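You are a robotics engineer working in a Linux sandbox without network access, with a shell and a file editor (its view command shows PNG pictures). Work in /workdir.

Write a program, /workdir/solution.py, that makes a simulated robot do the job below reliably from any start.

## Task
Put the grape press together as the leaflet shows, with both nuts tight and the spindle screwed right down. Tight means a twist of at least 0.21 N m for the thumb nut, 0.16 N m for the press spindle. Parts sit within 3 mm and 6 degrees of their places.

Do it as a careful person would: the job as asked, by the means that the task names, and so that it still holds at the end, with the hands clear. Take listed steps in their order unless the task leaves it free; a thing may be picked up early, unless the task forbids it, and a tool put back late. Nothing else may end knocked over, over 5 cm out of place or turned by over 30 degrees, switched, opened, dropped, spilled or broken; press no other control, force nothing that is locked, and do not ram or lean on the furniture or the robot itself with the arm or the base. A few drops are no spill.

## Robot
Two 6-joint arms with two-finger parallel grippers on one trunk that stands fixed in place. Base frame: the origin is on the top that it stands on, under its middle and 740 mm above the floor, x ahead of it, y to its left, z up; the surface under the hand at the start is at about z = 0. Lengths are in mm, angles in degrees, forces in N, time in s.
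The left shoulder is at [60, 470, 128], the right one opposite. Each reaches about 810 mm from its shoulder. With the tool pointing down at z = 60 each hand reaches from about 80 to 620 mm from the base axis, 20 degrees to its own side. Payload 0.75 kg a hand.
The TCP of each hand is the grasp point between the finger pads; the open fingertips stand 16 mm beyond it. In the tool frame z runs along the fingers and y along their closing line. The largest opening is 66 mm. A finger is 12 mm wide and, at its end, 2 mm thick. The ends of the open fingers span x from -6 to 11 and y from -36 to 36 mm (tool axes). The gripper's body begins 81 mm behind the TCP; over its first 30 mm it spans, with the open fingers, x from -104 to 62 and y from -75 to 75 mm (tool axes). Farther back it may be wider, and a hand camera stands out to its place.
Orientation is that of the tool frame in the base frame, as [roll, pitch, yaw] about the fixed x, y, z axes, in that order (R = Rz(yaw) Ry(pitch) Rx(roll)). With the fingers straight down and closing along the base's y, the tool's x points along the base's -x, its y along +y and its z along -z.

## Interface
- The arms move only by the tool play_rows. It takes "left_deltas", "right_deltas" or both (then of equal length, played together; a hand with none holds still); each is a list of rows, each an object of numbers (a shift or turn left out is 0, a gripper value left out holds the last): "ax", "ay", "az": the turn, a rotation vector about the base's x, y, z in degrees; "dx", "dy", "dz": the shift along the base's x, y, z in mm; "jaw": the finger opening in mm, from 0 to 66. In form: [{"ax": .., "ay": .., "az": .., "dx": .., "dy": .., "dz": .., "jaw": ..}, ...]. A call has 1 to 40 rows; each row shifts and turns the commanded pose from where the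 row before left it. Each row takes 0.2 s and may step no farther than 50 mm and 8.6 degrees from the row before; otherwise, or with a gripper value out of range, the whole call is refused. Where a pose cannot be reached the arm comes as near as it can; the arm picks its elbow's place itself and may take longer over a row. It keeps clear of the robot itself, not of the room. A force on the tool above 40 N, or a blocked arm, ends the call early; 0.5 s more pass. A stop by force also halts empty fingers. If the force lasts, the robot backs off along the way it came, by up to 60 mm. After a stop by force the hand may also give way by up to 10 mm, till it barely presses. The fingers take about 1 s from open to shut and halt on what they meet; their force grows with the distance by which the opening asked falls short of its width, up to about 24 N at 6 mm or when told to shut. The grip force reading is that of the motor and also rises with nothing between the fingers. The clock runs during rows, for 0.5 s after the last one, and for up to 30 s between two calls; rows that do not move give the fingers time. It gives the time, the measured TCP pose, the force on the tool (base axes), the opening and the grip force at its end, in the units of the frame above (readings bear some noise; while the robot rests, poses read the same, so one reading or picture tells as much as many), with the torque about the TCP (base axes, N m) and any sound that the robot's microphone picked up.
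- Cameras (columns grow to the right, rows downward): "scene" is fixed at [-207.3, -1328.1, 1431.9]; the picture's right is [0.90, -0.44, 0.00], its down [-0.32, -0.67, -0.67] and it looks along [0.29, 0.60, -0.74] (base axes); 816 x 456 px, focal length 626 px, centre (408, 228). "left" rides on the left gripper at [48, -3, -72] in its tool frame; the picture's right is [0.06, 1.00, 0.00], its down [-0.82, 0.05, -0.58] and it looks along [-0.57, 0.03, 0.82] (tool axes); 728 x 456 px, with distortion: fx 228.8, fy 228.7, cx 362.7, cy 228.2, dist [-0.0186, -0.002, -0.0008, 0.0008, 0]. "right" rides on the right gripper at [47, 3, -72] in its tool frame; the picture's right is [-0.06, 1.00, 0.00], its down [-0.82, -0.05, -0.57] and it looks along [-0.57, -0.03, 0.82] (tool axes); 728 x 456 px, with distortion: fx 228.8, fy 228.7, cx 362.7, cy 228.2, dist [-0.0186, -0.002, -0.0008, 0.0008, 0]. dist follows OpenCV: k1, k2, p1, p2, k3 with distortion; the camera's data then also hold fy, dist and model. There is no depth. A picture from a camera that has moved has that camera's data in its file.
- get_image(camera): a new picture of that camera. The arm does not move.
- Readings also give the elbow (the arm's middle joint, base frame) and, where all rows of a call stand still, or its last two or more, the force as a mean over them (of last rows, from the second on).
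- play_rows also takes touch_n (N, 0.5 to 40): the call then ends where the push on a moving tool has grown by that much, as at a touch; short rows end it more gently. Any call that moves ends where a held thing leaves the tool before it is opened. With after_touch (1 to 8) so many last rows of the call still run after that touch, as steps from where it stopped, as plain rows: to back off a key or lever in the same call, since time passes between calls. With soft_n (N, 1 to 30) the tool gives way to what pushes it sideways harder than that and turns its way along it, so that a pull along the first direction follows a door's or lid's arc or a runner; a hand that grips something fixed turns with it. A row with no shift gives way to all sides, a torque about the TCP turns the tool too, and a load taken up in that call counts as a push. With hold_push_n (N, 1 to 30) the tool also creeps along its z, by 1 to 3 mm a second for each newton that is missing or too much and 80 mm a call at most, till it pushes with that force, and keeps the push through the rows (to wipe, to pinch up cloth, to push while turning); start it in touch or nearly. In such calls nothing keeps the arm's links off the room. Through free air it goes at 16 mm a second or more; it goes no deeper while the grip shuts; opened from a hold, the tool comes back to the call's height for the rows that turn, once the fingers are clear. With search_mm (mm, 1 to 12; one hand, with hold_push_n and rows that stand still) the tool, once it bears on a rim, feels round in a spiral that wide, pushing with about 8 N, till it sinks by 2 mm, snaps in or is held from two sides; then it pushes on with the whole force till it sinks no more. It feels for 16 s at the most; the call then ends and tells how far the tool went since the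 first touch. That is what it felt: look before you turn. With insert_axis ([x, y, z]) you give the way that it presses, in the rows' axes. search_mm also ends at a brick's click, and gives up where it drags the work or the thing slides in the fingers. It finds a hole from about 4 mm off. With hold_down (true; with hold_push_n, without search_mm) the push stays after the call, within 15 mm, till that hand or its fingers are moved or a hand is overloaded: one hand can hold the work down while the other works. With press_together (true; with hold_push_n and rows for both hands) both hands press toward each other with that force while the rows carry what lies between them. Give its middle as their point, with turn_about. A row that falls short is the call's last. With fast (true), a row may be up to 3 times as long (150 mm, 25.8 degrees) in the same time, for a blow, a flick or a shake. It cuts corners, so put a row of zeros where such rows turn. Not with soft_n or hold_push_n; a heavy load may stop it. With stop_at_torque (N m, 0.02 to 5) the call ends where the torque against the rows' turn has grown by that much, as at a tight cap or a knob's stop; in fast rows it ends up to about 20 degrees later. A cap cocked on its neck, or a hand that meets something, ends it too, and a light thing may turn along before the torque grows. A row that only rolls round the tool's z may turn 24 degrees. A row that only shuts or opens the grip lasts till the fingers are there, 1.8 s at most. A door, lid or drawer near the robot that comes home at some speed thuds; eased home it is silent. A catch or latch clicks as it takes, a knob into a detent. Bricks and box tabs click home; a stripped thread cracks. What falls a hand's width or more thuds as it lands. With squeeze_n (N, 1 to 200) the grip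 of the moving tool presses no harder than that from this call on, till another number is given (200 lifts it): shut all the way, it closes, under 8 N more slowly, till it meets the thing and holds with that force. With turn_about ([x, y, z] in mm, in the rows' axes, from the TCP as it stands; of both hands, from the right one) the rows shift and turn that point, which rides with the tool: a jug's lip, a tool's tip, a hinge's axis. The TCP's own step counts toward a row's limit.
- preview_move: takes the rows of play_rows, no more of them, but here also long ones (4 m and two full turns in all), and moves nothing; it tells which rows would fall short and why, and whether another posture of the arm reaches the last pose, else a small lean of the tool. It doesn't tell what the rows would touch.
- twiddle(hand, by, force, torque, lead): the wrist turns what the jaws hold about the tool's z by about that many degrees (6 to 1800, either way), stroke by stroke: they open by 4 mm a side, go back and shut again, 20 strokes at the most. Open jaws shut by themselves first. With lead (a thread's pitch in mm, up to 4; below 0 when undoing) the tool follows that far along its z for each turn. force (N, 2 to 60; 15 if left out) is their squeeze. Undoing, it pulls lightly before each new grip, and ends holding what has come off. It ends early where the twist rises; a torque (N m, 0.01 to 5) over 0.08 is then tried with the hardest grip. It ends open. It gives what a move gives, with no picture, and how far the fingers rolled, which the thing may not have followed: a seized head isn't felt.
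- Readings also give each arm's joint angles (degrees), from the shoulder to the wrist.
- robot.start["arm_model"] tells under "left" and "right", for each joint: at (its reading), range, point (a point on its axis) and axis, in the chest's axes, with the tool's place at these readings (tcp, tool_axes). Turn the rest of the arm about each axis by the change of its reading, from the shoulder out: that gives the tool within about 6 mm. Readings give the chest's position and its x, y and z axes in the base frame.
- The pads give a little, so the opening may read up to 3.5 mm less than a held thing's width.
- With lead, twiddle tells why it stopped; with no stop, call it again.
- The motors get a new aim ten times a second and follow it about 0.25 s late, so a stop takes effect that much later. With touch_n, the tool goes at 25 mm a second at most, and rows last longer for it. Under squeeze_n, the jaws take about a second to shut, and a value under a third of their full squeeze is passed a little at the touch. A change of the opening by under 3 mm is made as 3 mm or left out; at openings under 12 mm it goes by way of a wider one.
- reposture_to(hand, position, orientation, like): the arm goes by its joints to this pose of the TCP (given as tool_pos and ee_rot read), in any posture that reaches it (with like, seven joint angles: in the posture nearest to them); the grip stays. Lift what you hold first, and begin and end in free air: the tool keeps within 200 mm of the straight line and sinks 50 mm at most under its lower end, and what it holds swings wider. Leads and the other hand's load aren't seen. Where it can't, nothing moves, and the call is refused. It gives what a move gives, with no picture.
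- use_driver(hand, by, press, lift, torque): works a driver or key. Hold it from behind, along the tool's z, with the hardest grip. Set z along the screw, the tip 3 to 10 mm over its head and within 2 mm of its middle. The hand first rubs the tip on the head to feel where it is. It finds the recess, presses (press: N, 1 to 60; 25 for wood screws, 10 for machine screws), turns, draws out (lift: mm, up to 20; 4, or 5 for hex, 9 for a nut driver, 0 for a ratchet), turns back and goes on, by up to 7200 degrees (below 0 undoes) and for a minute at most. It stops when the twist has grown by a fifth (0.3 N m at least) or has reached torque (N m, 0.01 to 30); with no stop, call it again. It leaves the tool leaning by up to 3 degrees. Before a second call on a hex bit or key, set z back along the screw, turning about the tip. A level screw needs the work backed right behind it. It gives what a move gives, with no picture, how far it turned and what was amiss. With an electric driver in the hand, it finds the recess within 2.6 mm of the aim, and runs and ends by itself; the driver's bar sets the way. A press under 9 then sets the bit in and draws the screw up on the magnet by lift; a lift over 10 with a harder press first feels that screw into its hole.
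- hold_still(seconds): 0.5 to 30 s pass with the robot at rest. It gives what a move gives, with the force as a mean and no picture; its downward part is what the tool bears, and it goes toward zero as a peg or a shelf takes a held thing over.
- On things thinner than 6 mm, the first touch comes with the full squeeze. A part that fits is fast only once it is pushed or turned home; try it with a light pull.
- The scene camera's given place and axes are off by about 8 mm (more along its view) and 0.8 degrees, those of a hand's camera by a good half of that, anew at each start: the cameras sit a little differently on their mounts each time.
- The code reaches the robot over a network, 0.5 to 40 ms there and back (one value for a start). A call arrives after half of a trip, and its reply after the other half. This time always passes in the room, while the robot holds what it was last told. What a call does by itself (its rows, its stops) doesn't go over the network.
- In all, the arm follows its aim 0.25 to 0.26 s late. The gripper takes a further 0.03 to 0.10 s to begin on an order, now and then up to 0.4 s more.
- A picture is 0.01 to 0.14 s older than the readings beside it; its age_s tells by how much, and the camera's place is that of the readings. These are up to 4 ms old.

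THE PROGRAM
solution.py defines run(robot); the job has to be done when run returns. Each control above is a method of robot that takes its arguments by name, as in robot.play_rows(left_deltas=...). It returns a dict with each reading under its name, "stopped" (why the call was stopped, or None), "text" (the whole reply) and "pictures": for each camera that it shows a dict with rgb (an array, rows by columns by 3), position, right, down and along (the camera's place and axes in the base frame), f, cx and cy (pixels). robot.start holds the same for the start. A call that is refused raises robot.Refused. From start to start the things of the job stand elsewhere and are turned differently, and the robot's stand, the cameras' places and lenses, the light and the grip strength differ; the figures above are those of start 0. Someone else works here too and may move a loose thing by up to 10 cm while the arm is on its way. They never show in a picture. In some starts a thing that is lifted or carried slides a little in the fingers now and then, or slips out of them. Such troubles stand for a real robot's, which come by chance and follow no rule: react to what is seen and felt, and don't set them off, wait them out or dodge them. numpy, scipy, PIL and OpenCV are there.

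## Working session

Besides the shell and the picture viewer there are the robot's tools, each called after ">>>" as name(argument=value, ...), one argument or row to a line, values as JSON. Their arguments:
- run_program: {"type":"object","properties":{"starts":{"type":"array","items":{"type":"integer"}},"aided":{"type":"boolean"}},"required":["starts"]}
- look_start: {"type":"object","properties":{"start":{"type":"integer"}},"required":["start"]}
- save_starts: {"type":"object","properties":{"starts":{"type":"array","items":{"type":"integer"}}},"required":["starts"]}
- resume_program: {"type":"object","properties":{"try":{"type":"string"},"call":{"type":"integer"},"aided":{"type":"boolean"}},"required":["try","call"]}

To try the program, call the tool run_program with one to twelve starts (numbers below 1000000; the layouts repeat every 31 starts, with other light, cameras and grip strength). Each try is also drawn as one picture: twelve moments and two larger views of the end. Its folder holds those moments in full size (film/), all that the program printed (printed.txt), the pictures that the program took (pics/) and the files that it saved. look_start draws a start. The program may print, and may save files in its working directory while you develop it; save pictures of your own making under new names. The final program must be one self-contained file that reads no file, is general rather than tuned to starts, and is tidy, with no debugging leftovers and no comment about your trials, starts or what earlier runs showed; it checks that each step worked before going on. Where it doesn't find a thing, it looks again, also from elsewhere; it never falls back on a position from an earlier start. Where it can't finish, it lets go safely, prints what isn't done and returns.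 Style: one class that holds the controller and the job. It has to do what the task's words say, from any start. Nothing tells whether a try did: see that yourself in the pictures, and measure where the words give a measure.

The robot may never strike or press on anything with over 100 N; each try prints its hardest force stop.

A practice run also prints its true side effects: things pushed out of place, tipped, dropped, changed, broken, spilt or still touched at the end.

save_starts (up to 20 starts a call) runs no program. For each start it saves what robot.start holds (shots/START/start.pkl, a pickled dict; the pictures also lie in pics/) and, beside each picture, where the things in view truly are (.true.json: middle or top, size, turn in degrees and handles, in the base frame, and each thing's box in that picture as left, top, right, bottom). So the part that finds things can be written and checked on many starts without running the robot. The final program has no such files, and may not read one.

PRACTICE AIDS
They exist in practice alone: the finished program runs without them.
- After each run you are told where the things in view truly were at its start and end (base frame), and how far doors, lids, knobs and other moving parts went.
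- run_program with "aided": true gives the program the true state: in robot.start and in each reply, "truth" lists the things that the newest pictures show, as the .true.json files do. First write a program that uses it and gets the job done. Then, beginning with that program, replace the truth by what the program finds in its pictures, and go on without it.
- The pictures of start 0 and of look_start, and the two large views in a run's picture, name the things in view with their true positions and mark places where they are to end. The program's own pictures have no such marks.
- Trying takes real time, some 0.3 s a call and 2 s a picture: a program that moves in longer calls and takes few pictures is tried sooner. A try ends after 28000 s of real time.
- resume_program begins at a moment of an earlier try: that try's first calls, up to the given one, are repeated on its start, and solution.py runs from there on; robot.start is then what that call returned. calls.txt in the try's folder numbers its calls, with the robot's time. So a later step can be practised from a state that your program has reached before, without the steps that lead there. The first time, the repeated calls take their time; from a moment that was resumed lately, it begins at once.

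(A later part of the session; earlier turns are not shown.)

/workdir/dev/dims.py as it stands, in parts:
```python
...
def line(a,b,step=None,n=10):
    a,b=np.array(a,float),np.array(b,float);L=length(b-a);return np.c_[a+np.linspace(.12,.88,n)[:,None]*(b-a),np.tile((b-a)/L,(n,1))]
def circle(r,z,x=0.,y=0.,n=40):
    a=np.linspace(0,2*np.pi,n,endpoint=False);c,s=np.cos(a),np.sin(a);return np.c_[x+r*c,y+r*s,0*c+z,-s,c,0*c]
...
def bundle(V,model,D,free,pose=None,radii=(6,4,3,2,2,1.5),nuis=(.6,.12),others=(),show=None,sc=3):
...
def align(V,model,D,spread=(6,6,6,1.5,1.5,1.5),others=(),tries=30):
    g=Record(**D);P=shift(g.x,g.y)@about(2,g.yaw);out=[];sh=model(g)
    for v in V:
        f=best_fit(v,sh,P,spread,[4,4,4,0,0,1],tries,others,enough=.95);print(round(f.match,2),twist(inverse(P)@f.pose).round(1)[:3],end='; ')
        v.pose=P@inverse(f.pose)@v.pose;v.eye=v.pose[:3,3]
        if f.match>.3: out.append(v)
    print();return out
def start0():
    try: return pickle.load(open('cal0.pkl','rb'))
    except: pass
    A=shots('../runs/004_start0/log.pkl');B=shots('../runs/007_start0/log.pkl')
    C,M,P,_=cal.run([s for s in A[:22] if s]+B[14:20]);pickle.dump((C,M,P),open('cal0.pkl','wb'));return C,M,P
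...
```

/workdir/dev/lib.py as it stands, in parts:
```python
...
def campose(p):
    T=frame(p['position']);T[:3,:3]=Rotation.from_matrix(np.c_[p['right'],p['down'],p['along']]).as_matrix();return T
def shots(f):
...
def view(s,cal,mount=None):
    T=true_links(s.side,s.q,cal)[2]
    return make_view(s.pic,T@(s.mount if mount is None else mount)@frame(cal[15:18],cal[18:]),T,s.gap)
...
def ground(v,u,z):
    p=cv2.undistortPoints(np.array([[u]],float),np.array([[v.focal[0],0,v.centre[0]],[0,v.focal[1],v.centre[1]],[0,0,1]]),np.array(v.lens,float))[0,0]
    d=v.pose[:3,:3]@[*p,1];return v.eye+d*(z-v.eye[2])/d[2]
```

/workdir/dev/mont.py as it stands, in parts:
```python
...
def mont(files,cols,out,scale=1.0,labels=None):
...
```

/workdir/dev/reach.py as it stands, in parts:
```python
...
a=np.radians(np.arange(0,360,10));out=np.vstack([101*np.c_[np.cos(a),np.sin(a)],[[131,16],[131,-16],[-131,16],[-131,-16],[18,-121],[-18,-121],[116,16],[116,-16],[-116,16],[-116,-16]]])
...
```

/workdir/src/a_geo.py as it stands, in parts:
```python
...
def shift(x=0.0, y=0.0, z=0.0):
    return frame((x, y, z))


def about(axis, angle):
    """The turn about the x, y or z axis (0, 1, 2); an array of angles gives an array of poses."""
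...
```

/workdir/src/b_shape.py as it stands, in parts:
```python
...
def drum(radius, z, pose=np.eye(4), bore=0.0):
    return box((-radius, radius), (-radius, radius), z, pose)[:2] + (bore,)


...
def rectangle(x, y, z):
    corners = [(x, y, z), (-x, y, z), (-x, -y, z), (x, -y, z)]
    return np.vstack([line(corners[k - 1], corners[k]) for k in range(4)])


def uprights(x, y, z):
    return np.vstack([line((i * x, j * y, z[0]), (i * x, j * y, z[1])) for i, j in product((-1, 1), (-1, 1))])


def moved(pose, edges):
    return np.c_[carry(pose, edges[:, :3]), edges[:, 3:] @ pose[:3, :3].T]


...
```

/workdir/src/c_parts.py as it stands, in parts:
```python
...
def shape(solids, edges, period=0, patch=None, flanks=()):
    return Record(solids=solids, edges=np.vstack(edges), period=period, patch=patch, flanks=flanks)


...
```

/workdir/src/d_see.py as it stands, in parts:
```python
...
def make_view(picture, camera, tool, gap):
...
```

View /workdir/tmp/d.png

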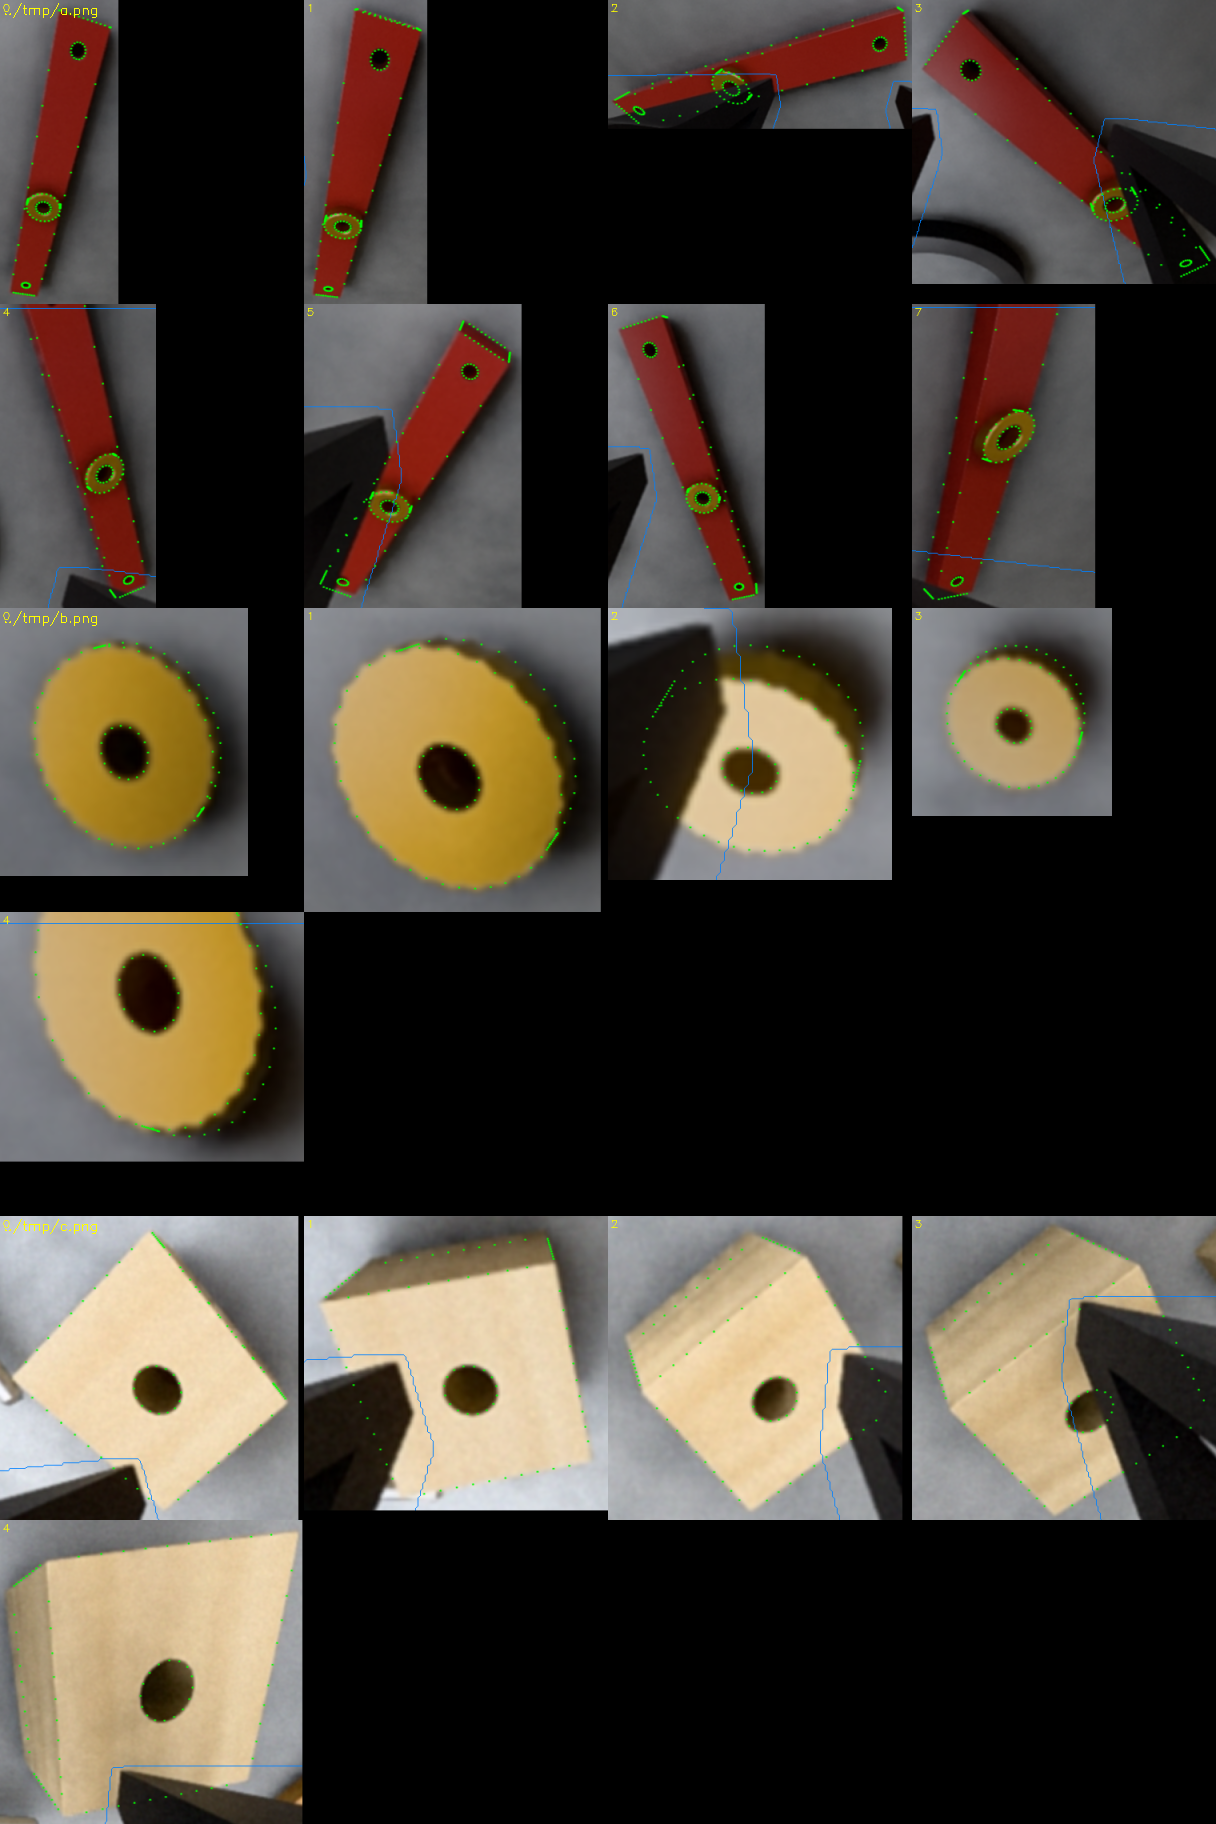

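```bash
cd /workdir/dev; cat ../tmp/cal.txt; ps aux | grep cal.py | head -2; grep -l crossbar ../shots/*/pics/*.true.json | head -1 | xargs python -c "
import json,sys
print([t for t in json.load(open(sys.argv[1]))['things'] if 'cross' in t['name']])"; cat > t.py <<'E'
from dims import *
C,M,P=start0()
A=shots('../runs/004_start0/log.pkl');B=shots('../runs/007_start0/log.pkl')
def VV(*S): return [view(s,C[s.side],M[s.side]) for s in S]
def go(S,m,D,free,out,n=2,nuis=(2.,.3),spread=(6,6,1.5,.5,.5,1.5)):
    V=VV(*S)
    for k in range(n):
        V=align(V,m,D,spread);D=bundle(V,m,D,free,radii=(5,4,3,2,2,1.5),nuis=nuis,show=out)
def block(g):
    return shape([box((-g.a,g.a),(-g.a,g.a),(0,g.h))],[rectangle(g.a,g.a,g.h),rectangle(g.a,g.a,0),uprights(g.a,g.a,(0,g.h)),circle(g.r,g.h,n=16)])
go(A[35:40]+B[30:33],block,dict(x=283,y=-517,yaw=-1,a=29.5,h=58,r=7),['a','h','r'],'../tmp/c.png')
def spindle(g):
    T=shift(z=g.z)@about(1,g.pitch-90)   # z from the tip to the head, origin under the hub
    F=[drum(g.r,(0,g.h),T),drum(g.pr,(-g.l+2,-g.t),T)]+[drum(g.br,(s*g.r,s*(g.k-8)),T@shift(z=g.bz)@about(0,90)) for s in(1,-1)]
    E=[moved(T,e) for e in(circle(g.r,0,n=24),circle(g.r,g.h,n=24),circle(g.pr-1,-g.l,n=10))]
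    K=[drum(g.kr,(s*g.k-1,s*g.k+1),T@shift(z=g.bz)@about(0,90)) for s in(1,-1)]
    E+=[moved(T@shift(0,s*g.k,g.bz)@about(1,90),circle(g.kr,0,n=16)) for s in(1,-1)]
    return shape(F,E,flanks=F)
D=dict(x=201,y=-555.5,yaw=-19,z=13,pitch=8,r=13,h=30,pr=4,l=55,t=30,br=5,k=48,bz=20,kr=8)
V=VV(*A[37:41],B[30],B[31]);V=align(V,spindle,D,(4,4,1,.3,.3,1.5))
for k in range(2): D=bundle(V,spindle,D,['x','y','yaw','pitch','r','h','pr','l','br','k','bz','kr'],radii=(8,6,5,4,3,2,2),nuis=(1,.2),show='../tmp/b.png')
def rack(g):
    S=[box((-g.a,g.a),(-g.b,g.b),(0,g.h))];E=[rectangle(g.a,g.b,g.h),rectangle(g.a,g.b,0),uprights(g.a,g.b,(0,g.h))]
    for i in(-1,0,1):
        for j in(-1,1):
            T=shift(46*i,27*j);S+=[box((-14,14),(-6,6),(6,96-g.cz),T),box((-14+g.cx,14-g.cx),(-6+g.cy,6-g.cy),(6,96),T)]
            E+=[moved(T,e) for e in(rectangle(14-g.cx,6-g.cy,96),rectangle(14,6,96-g.cz),uprights(14,6,(g.h,96-g.cz)))]
    return shape(S,E)
go(A[23:27]+B[32:34],rack,dict(x=329,y=-365,yaw=-78,a=70,b=42,h=20,cx=2,cy=2,cz=2),['a','b','h','cx','cy','cz'],'../tmp/a.png')
mont(['../tmp/a.png','../tmp/b.png','../tmp/c.png'],1,'../tmp/d.png',.8)
E
python t.py; cat ../tmp/cal.txt
```

```text
1 [ 364.1  -123.61   94.  ] 82.0
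fingers 0.84 fingers 0.96   skip 0 0
pan [ 367.31 -120.53   83.15] chi [3. 2. 2. 7. 1. 1. 3. 1. 1. 1. 1. 2. 2. 1. 1. 4. 1.]
   left [ 2.11 -1.09  1.18 -3.34  1.08 -2.04] [ 0.21  0.44 -0.19 -0.32 -0.06 -0.09] [ 0.17  0.91  0.41  2.19 -4.88 -3.31 -0.52  0.37 -0.23]
   right [ 0.63  0.57 -1.02 -0.06 -1.53 -1.68] [ 0.27  0.51  0.49 -0.05 -0.18 -0.04] [-0.17 -0.91 -0.7   4.47  1.39 -2.12 -0.11  0.15  0.31]
   dz, scale [ 3.51 -1.17] [2.13 0.42] 24.355832310161876 20.532193472242803
4 [390.91   3.82  94.  ] -11.0
fingers 0.91 fingers 0.62 pan [393.66   5.22 -10.48] chi [1. 5. 1. 2. 4. 2. 1. 0. 4. 1. 1. 2. 1. 1. 1. 1. 1. 6. 6. 5.]
   left [-1.52  0.4  -0.7   4.11 -0.39  5.83] [ 0.    0.66  0.64 -0.25 -0.07 -0.06] [-0.01 -1.18  0.52 -5.74 -3.74  6.7   0.07  0.35  0.25]
   right [ 1.31  0.7   0.38 -2.33 -1.47 -2.54] [-0.62 -0.57 -0.    1.1  -0.07 -0.01] [ 0.01  1.18 -0.51  2.7   3.26  6.59  0.19  0.41 -0.42]
   dz, scale [-0.8   0.27] [2.49 0.51] 38.06597997848663 37.92931688702457
7 [ 423.01 -108.48   94.  ] 87.0
fingers 0.96 fingers 0.97 pan [ 428.31 -103.35   87.2 ] chi [2. 1. 0. 1. 3. 1. 1. 0. 2. 1. 1. 1. 2. 1. 0. 0. 2. 1.]
   left [ 0.26 -0.2   0.57  1.85 -0.28  1.35] [ 0.32  0.33  0.1  -0.24 -0.05 -0.03] [ 0.03 -0.34  0.44  1.68 -0.23 -0.46 -0.32 -0.34 -0.33]
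   right [ 0.28  0.26 -0.46  0.28 -2.38  1.93] [ 0.4   0.44  0.48  0.15 -0.12 -0.04] [-0.03  0.34  0.11  0.37 -1.18 -2.95 -0.25 -0.03 -0.59]
   dz, scale [ 1.1 -0.7] [2.09 0.38] 15.096207043599739 13.363564237309625
9 [ 299.17 -155.     94.  ] -179.0
fingers 0.87 fingers 0.93   skip 0 0
pan [ 292.08 -155.17  180.92] chi [3. 4. 1. 1. 4. 4. 5. 2. 2. 1. 1. 2. 1. 1. 1. 4. 2.]
   left [-0.17 -0.89  0.75  0.08  0.27 -3.1 ] [ 0.57  0.34  0.07 -0.23  0.11 -0.11] [-0.02  1.74 -0.48  1.88 -5.34  4.39 -0.45  0.12 -0.13]
   right [-0.11  0.12 -1.    1.09  2.63  0.72] [ 0.29  0.51  0.34 -0.55 -0.28  0.01] [ 0.02 -1.74 -0.45  2.47 -2.91 -5.25 -0.39  0.44  0.2 ]
   dz, scale [ 4.61 -1.41] [2.09 0.43] 28.12059153305812 22.70973547793305
11 [330.61  77.1   94.  ] 172.0
fingers 0.91 fingers 0.96 pan [329.37  76.71 171.46] chi [ 4.  1.  3.  1.  5. 11.  2.  3.  3.  1.  3.  1.  1.  3.  1.  3.  2.  1. 34.  6.]
   left [-0.49  0.16  0.08  1.86 -0.52  1.75] [ 0.66  0.45  0.29 -0.1  -0.25 -0.1 ] [-0.09 -0.07  0.91  0.99 -3.77  6.91 -0.46  0.12  0.24]
   right [-1.03  0.23 -0.26  1.4   1.98 -4.07] [ 0.02  0.66  0.61 -0.48  0.2  -0.02] [ 0.09  0.07  0.93 -3.46 -1.89 -2.91 -0.23 -0.24 -0.02]
   dz, scale [-0.89 -0.65] [1.97 0.38] 52.59842013566988 50.141060631378586
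12 [340.87 -66.04  94.  ] -5.0
fingers 0.93 fingers 0.8   skip 0 0
pan [338.38 -63.89  -4.33] chi [1. 5. 2. 3. 2. 1. 1. 0. 1. 1. 2. 1. 2. 2. 1. 1. 0. 2. 5.]
   left [ 0.18 -0.21 -0.09  0.22  2.03 -1.53] [ 0.08  0.57  0.23 -0.53 -0.06 -0.01] [ 0.04 -0.06  0.13  0.67 -4.74 -5.96 -0.25  0.26 -0.01]
   right [ 0.42  0.16 -0.41 -1.15  0.29 -2.49] [ 0.79  0.22  0.2  -0.06 -0.11 -0.12] [-0.04  0.06  1.52 -0.12  2.77  4.88 -0.42  0.01  0.08]
   dz, scale [-0.81 -0.51] [2.17 0.42] 23.264734231638492 21.67144994122849
agent     2716  0.0  0.0   4320  2664 ?        S    13:43   0:00 grep cal.py
0.92 [-1.5 -0.6  1.1]; 0.89 [-0.5  0.4  1.2]; 0.95 [-2.5  1.1  1.1]; 0.92 [-2.9  2.  -0.2]; 0.88 [-1.5  1.5 -1. ]; 0.86 [-3.2  0.   0.4]; 0.6 [-3.1 -0.4  1.7]; 0.86 [-4.2 -0.6 -0.6]; 
res 0.14 a=29.38(0.1) h=58.47(0.3) r=7.17(0.1)
0.92 [0.  0.1 0.2]; 0.9 [-0.1  0.1  0.1]; 0.95 [-0.2 -0.1  0.1]; 0.94 [-0.2  0.   0. ]; 0.92 [-0.2  0.  -0.1]; 0.91 [ 0.1 -0.  -0.2]; 0.88 [ 0.5 -0.4  0. ]; 0.92 [-0.  -0.  -0.3]; 
res 0.11 a=29.30(0.1) h=58.86(0.3) r=7.15(0.1)
0.53 [ 0.   0.  -2.1]; 0.52 [ 0.7  0.8 -1.3]; 0.48 [2.5 1.5 0.4]; 0.48 [-0.3 -0.9 -2.2]; 0.56 [ 1.8 -0.5  0.7]; 0.58 [-0.5  0.3  0.5]; 
res 0.5 x=200.26(0.5) y=-555.34(0.5) yaw=-18.24(0.1) pitch=4.86(0.3) r=13.11(0.1) h=29.29(0.1) pr=4.07(0.1) l=52.61(0.3) br=4.13(0.0) k=48.38(0.2) bz=18.82(0.1) kr=7.66(0.1)
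res 0.55 x=199.74(0.5) y=-555.38(0.5) yaw=-18.37(0.1) pitch=4.32(0.3) r=13.22(0.1) h=29.20(0.1) pr=4.42(0.1) l=52.46(0.3) br=3.93(0.0) k=48.40(0.2) bz=18.79(0.1) kr=7.52(0.1)
0.65 [ 2.9 -1.9 -1.3]; 0.64 [ 2.3 -1.1 -2. ]; 0.66 [ 3.1 -2.  -1.7]; 0.62 [ 3.4 -0.5 -2.5]; 0.72 [ 3.   0.3 -3.6]; 0.61 [ 3.2 -1.6 -2. ]; 
res 0.19 a=71.26(0.2) b=42.00(0.2) h=20.24(0.4) cx=1.41(0.0) cy=1.45(0.0) cz=2.32(0.1)
0.69 [-0.1 -0.2 -0.7]; 0.73 [ 0.3 -0.3 -0.1]; 0.75 [ 0.  -0.1  0.2]; 0.7 [ 0.1 -0.   0.2]; 0.74 [-0.1 -0.2 -0.1]; 0.72 [-0.  -0.1  0.2]; 
res 0.19 a=72.74(0.1) b=43.52(0.1) h=22.97(0.3) cx=1.41(0.0) cy=1.45(0.0) cz=2.33(0.1)
1 [ 364.1  -123.61   94.  ] 82.0
fingers 0.84 fingers 0.96   skip 0 0
pan [ 367.31 -120.53   83.15] chi [3. 2. 2. 7. 1. 1. 3. 1. 1. 1. 1. 2. 2. 1. 1. 4. 1.]
   left [ 2.11 -1.09  1.18 -3.34  1.08 -2.04] [ 0.21  0.44 -0.19 -0.32 -0.06 -0.09] [ 0.17  0.91  0.41  2.19 -4.88 -3.31 -0.52  0.37 -0.23]
   right [ 0.63  0.57 -1.02 -0.06 -1.53 -1.68] [ 0.27  0.51  0.49 -0.05 -0.18 -0.04] [-0.17 -0.91 -0.7   4.47  1.39 -2.12 -0.11  0.15  0.31]
   dz, scale [ 3.51 -1.17] [2.13 0.42] 24.355832310161876 20.532193472242803
4 [390.91   3.82  94.  ] -11.0
fingers 0.91 fingers 0.62 pan [393.66   5.22 -10.48] chi [1. 5. 1. 2. 4. 2. 1. 0. 4. 1. 1. 2. 1. 1. 1. 1. 1. 6. 6. 5.]
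   left [-1.52  0.4  -0.7   4.11 -0.39  5.83] [ 0.    0.66  0.64 -0.25 -0.07 -0.06] [-0.01 -1.18  0.52 -5.74 -3.74  6.7   0.07  0.35  0.25]
   right [ 1.31  0.7   0.38 -2.33 -1.47 -2.54] [-0.62 -0.57 -0.    1.1  -0.07 -0.01] [ 0.01  1.18 -0.51  2.7   3.26  6.59  0.19  0.41 -0.42]
   dz, scale [-0.8   0.27] [2.49 0.51] 38.06597997848663 37.92931688702457
7 [ 423.01 -108.48   94.  ] 87.0
fingers 0.96 fingers 0.97 pan [ 428.31 -103.35   87.2 ] chi [2. 1. 0. 1. 3. 1. 1. 0. 2. 1. 1. 1. 2. 1. 0. 0. 2. 1.]
   left [ 0.26 -0.2   0.57  1.85 -0.28  1.35] [ 0.32  0.33  0.1  -0.24 -0.05 -0.03] [ 0.03 -0.34  0.44  1.68 -0.23 -0.46 -0.32 -0.34 -0.33]
   right [ 0.28  0.26 -0.46  0.28 -2.38  1.93] [ 0.4   0.44  0.48  0.15 -0.12 -0.04] [-0.03  0.34  0.11  0.37 -1.18 -2.95 -0.25 -0.03 -0.59]
   dz, scale [ 1.1 -0.7] [2.09 0.38] 15.096207043599739 13.363564237309625
9 [ 299.17 -155.     94.  ] -179.0
fingers 0.87 fingers 0.93   skip 0 0
pan [ 292.08 -155.17  180.92] chi [3. 4. 1. 1. 4. 4. 5. 2. 2. 1. 1. 2. 1. 1. 1. 4. 2.]
   left [-0.17 -0.89  0.75  0.08  0.27 -3.1 ] [ 0.57  0.34  0.07 -0.23  0.11 -0.11] [-0.02  1.74 -0.48  1.88 -5.34  4.39 -0.45  0.12 -0.13]
   right [-0.11  0.12 -1.    1.09  2.63  0.72] [ 0.29  0.51  0.34 -0.55 -0.28  0.01] [ 0.02 -1.74 -0.45  2.47 -2.91 -5.25 -0.39  0.44  0.2 ]
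   dz, scale [ 4.61 -1.41] [2.09 0.43] 28.12059153305812 22.70973547793305
11 [330.61  77.1   94.  ] 172.0
fingers 0.91 fingers 0.96 pan [329.37  76.71 171.46] chi [ 4.  1.  3.  1.  5. 11.  2.  3.  3.  1.  3.  1.  1.  3.  1.  3.  2.  1. 34.  6.]
   left [-0.49  0.16  0.08  1.86 -0.52  1.75] [ 0.66  0.45  0.29 -0.1  -0.25 -0.1 ] [-0.09 -0.07  0.91  0.99 -3.77  6.91 -0.46  0.12  0.24]
   right [-1.03  0.23 -0.26  1.4   1.98 -4.07] [ 0.02  0.66  0.61 -0.48  0.2  -0.02] [ 0.09  0.07  0.93 -3.46 -1.89 -2.91 -0.23 -0.24 -0.02]
   dz, scale [-0.89 -0.65] [1.97 0.38] 52.59842013566988 50.141060631378586
12 [340.87 -66.04  94.  ] -5.0
fingers 0.93 fingers 0.8   skip 0 0
pan [338.38 -63.89  -4.33] chi [1. 5. 2. 3. 2. 1. 1. 0. 1. 1. 2. 1. 2. 2. 1. 1. 0. 2. 5.]
   left [ 0.18 -0.21 -0.09  0.22  2.03 -1.53] [ 0.08  0.57  0.23 -0.53 -0.06 -0.01] [ 0.04 -0.06  0.13  0.67 -4.74 -5.96 -0.25  0.26 -0.01]
   right [ 0.42  0.16 -0.41 -1.15  0.29 -2.49] [ 0.79  0.22  0.2  -0.06 -0.11 -0.12] [-0.04  0.06  1.52 -0.12  2.77  4.88 -0.42  0.01  0.08]
   dz, scale [-0.81 -0.51] [2.17 0.42] 23.264734231638492 21.67144994122849Traceback (most recent call last):
  File "<string>", line 3, in <module>
    print([t for t in json.load(open(sys.argv[1]))['things'] if 'cross' in t['name']])
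                                     ~~~~~~~~^^^
IndexError: list index out of range
```

View /workdir/tmp/d.png

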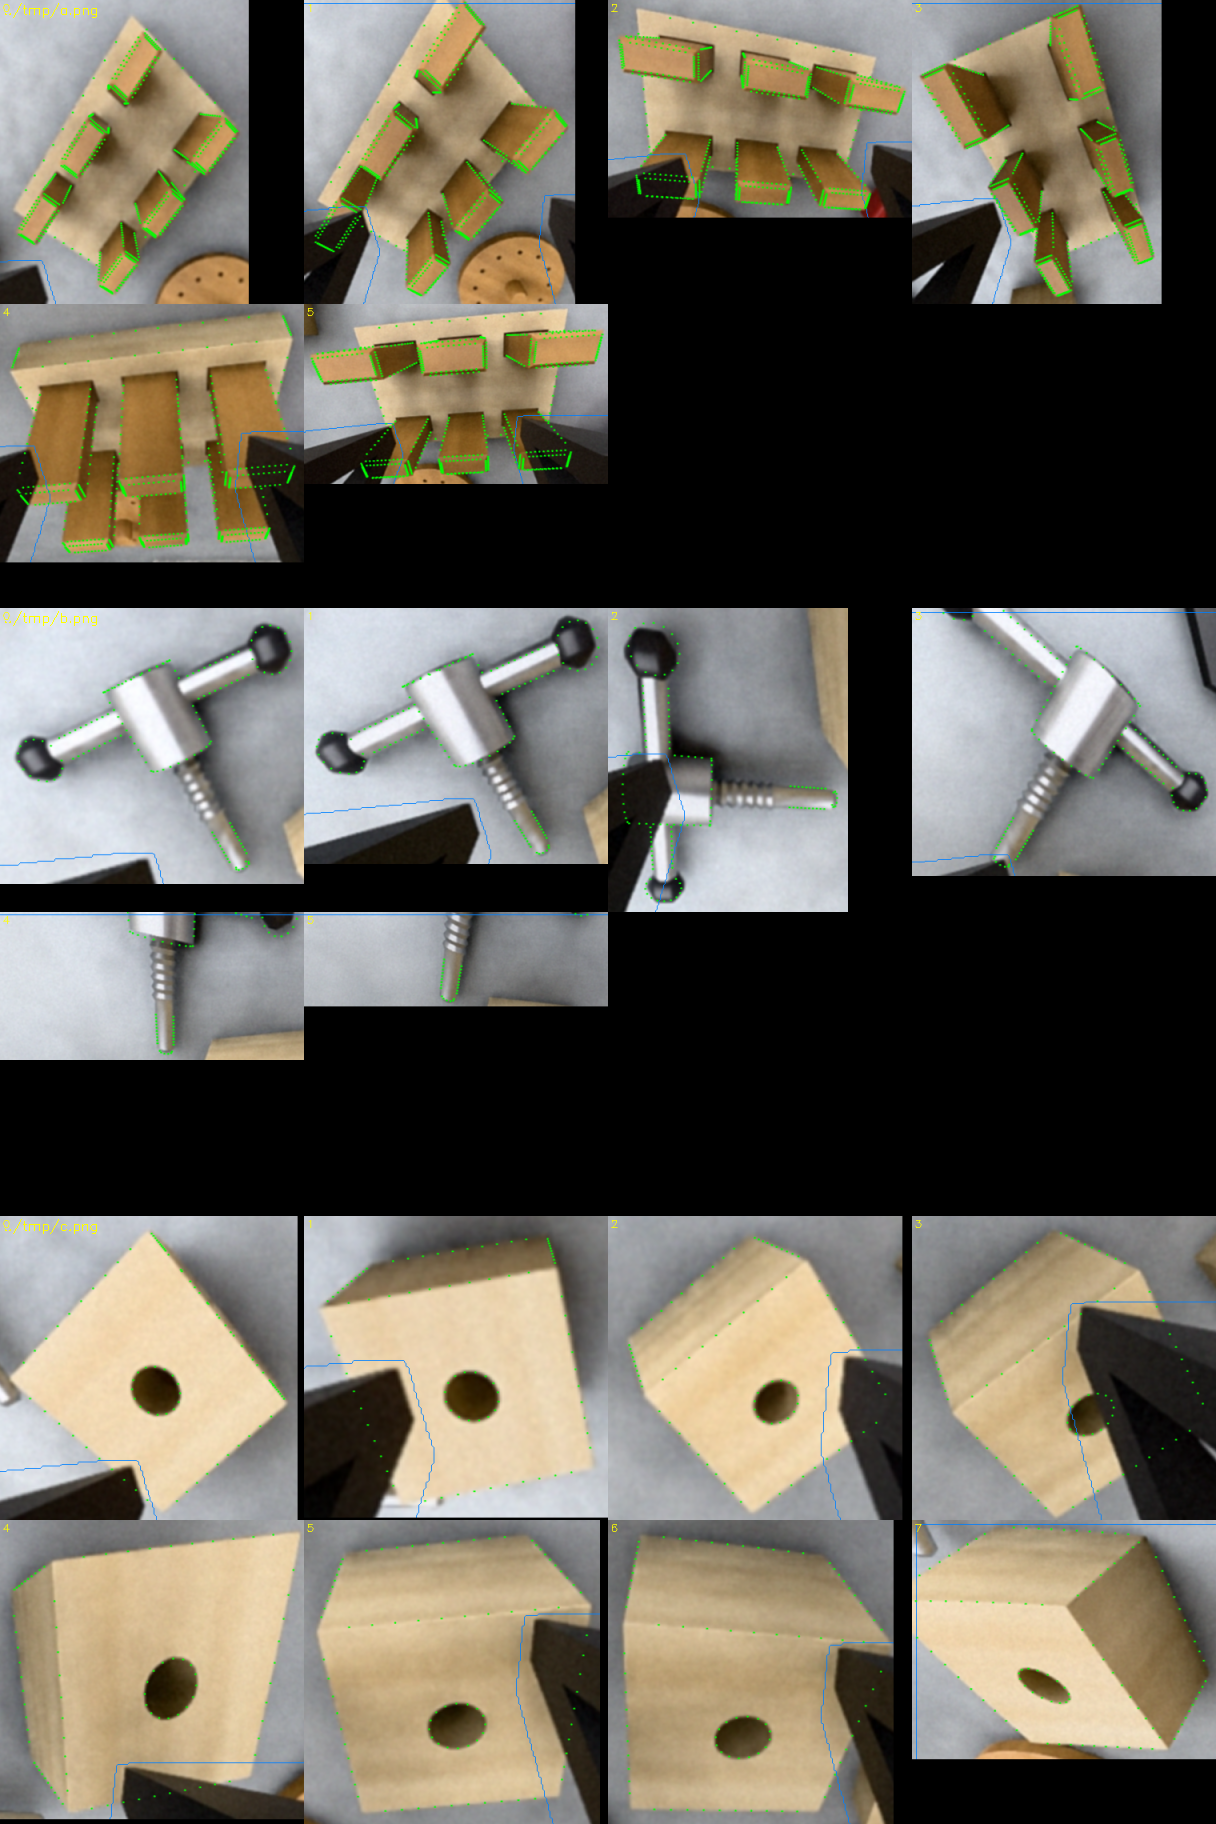

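```bash
cd /workdir/dev; cat reach.py; grep -h -o '{[^{]*crossbar[^}]*}' -r ../runs/*/printed.txt ../shots/*/pics/*.true.json | head -2; cat > t.py <<'E'
from dims import *
C,M,P=start0()
A=shots('../runs/004_start0/log.pkl');B=shots('../runs/007_start0/log.pkl')
def VV(*S): return [view(s,C[s.side],M[s.side]) for s in S]
def go(S,m,D,free,out,n=2,nuis=(2.,.3),spread=(6,6,1.5,.5,.5,1.5)):
    V=VV(*S)
    for k in range(n):
        V=align(V,m,D,spread,tries=8);D=bundle(V,m,D,free,radii=(5,4,3,2,2,1.5),nuis=nuis,show=out)
def rack(g):
    S=[box((-g.a,g.a),(-g.b,g.b),(0,g.h))];E=[rectangle(g.a,g.b,g.h),rectangle(g.a,g.b,0),uprights(g.a,g.b,(0,g.h))]
    for i in(-1,0,1):
        for j in(-1,1):
            T=shift(46*i,27*j);S+=[box((-14,14),(-6,6),(6,96-g.cz),T),box((-14+g.cx,14-g.cx),(-6+g.cy,6-g.cy),(6,96),T)]
            E+=[moved(T,e) for e in(rectangle(14-g.cx,6-g.cy,96),rectangle(14,6,96-g.cz),uprights(14,6,(g.h,96-g.cz)))]
    return shape(S,E)
go(A[23:27]+B[32:34],rack,dict(x=329,y=-367,yaw=-78,a=73.5,b=45,h=24,cx=1.45,cy=1.45,cz=2.3),['a','b','h'],'../tmp/a.png')
v=VV(B[20])[0];print(ground(v,(365,240),0),ground(v,(254,323),0),[ground(v,(460,443),z).round() for z in(200,230,260,290)],ground(v,(428,279),0))
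import pickle
p=pickle.load(open('../shots/0/start.pkl','rb'))['pictures']['scene'];v=make_view(p,campose(p),shift(z=9999),66)
print([ground(v,u,0).round() for u in((440,139),(517,222),(557,204))],[(ground(v,(480,69),z).round(),ground(v,(563,149),z).round()) for z in(200,230,260,290)])
E
python t.py
```

```text
import json,numpy as np
from base import Rz
def R2(a): return Rz(np.radians(a))[:2,:2]
S=np.array([[60,470],[60,-470.]])
a=np.radians(np.arange(0,360,10));out=np.vstack([101*np.c_[np.cos(a),np.sin(a)],[[131,16],[131,-16],[-131,16],[-131,-16],[18,-121],[-18,-121],[116,16],[116,-16],[-116,16],[-116,-16]]])
def room(p,r):
    d=p-S;az=np.degrees(np.arctan2(abs(d[:,1]),d[:,0]));L=np.linalg.norm(d,axis=1)
    return np.minimum(r-L,L*np.sin(np.radians(75-az)))
for s in range(16):
    th={}
    for c in('scene','left','right'):
        for t in json.load(open(f'../shots/{s}/pics/000_{c}.true.json'))['things']: th[(t['name'],)+tuple(t['centre'])]=t
    th=list(th.values());pan=[t for t in th if 'pan' in t['name']][0];yaw=pan['yaw'];c0=np.array(pan['centre'][:2])+R2(yaw)@[0,10]
    st=[t for t in th if 'stave' in t['name']];racks=[]
    for sg in(1,-1):
        g=[t for t in st if (t['centre'][1]-c0[1])*sg>0];P=np.array([t['centre'][:2] for t in g])@R2(g[0]['yaw'])
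        racks.append((R2(g[0]['yaw'])@((P.min(0)+P.max(0))/2),g[0]['yaw']))
    def free(c,y):
        P=out@R2(y).T+c;d=[np.linalg.norm(P,axis=1).min()-50]
        for rc,ry in racks: d.append(np.linalg.norm(np.maximum(abs((P-rc)@R2(ry))-[70,43],0),axis=1).min())
        return min(d)
    def marg(c,y):
        d=np.linalg.norm(S-c,axis=1)
        return min(room(c,500).max(),620-d.max(),*[room(c+R2(y)@[k*116,0],512).max() for k in(1,-1)])
    res=[]
    for dys in([0],[-25,0,25],[-45,45]):
      C=sorted([(-min(marg(np.array([x,y]),yaw+dy),10)+np.hypot(x-c0[0],y-c0[1])/100,x,y,dy) for x in range(150,440,5) for y in range(-150,150,5) for dy in dys])
      f0=min(free(c0,yaw),10)-.1
      for m,x,y,dy in C:
        c=np.array([x,y])
        if all(free(c0+(c-c0)*t,yaw+dy*t)>f0 for t in np.linspace(1,0,12)): res.append((x,y,dy,round(marg(c,yaw+dy)),round(np.linalg.norm(c-c0))));break
    print(s,c0.round(),yaw,round(marg(c0,yaw)),res)
0.69 [ 1.2 -0.9 -2.1]; 0.78 [ 0.4 -0.7 -2.1]; 0.79 [ 1.1 -1.7 -1.5]; 0.71 [ 1.5 -0.2 -2.3]; 0.75 [ 1.   0.9 -3.7]; 0.77 [ 1.2 -1.3 -1.8]; 
res 0.18 a=72.04(0.1) b=44.96(0.1) h=25.34(0.3)
0.73 [ 0.  -0.   0.2]; 0.81 [ 0.2  0.  -0. ]; 0.83 [-0.2 -0.  -0. ]; 0.77 [ 0. -0. -0.]; 0.81 [-0.  -0.3  0. ]; 0.82 [0.1 0.  0. ]; 
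res 0.18 a=72.05(0.1) b=44.96(0.1) h=25.33(0.3)
[602.65  72.03   0.  ] [ 609.07 -338.52    0.  ] [array([1465., -278.,  200.]), array([1146., -118.,  230.]), array([827.,  41., 260.]), array([507., 201., 290.])] [785.62  86.43   0.  ]
[array([638., 158.,   0.]), array([ 668., -296.,   -0.]), array([ 824., -286.,    0.])] [(array([815., 218., 200.]), array([ 828., -250.,  200.])), (array([790., 180., 230.]), array([ 803., -276.,  230.])), (array([765., 142., 260.]), array([ 778., -302.,  260.])), (array([740., 105., 290.]), array([ 753., -329.,  290.]))]
```

```bash
cd /workdir/dev; cat > t.py <<'E'
from dims import *
C,M,P=start0()
A=shots('../runs/004_start0/log.pkl');B=shots('../runs/007_start0/log.pkl')
def VV(*S): return [view(s,C[s.side],M[s.side]) for s in S]
def leaf(g):
    c=[(0,g.w,1),(0,-g.w,1),(g.d,-g.w,g.h),(g.d,g.w,g.h)]
    return shape([],[line(c[k-1],c[k],n=30) for k in range(4)])
D=dict(x=603,y=-133,yaw=1,w=206,d=160,h=266)
V=VV(B[20],B[24],B[26],B[28],B[32],A[45],A[27],B[21])
for k in range(2): D=bundle(V,leaf,D,list(D),radii=(14,12,10,8,6,4,3,2),nuis=(3,.5),show='../tmp/a.png')
E
python t.py
```

```text
res 0.09 x=599.94(1.9) y=-136.09(1.6) yaw=1.75(0.2) w=211.57(0.8) d=153.49(1.4) h=263.49(1.2)
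res 0.12 x=599.36(1.9) y=-136.29(1.6) yaw=1.59(0.2) w=211.52(0.8) d=150.27(1.5) h=261.17(1.2)
```

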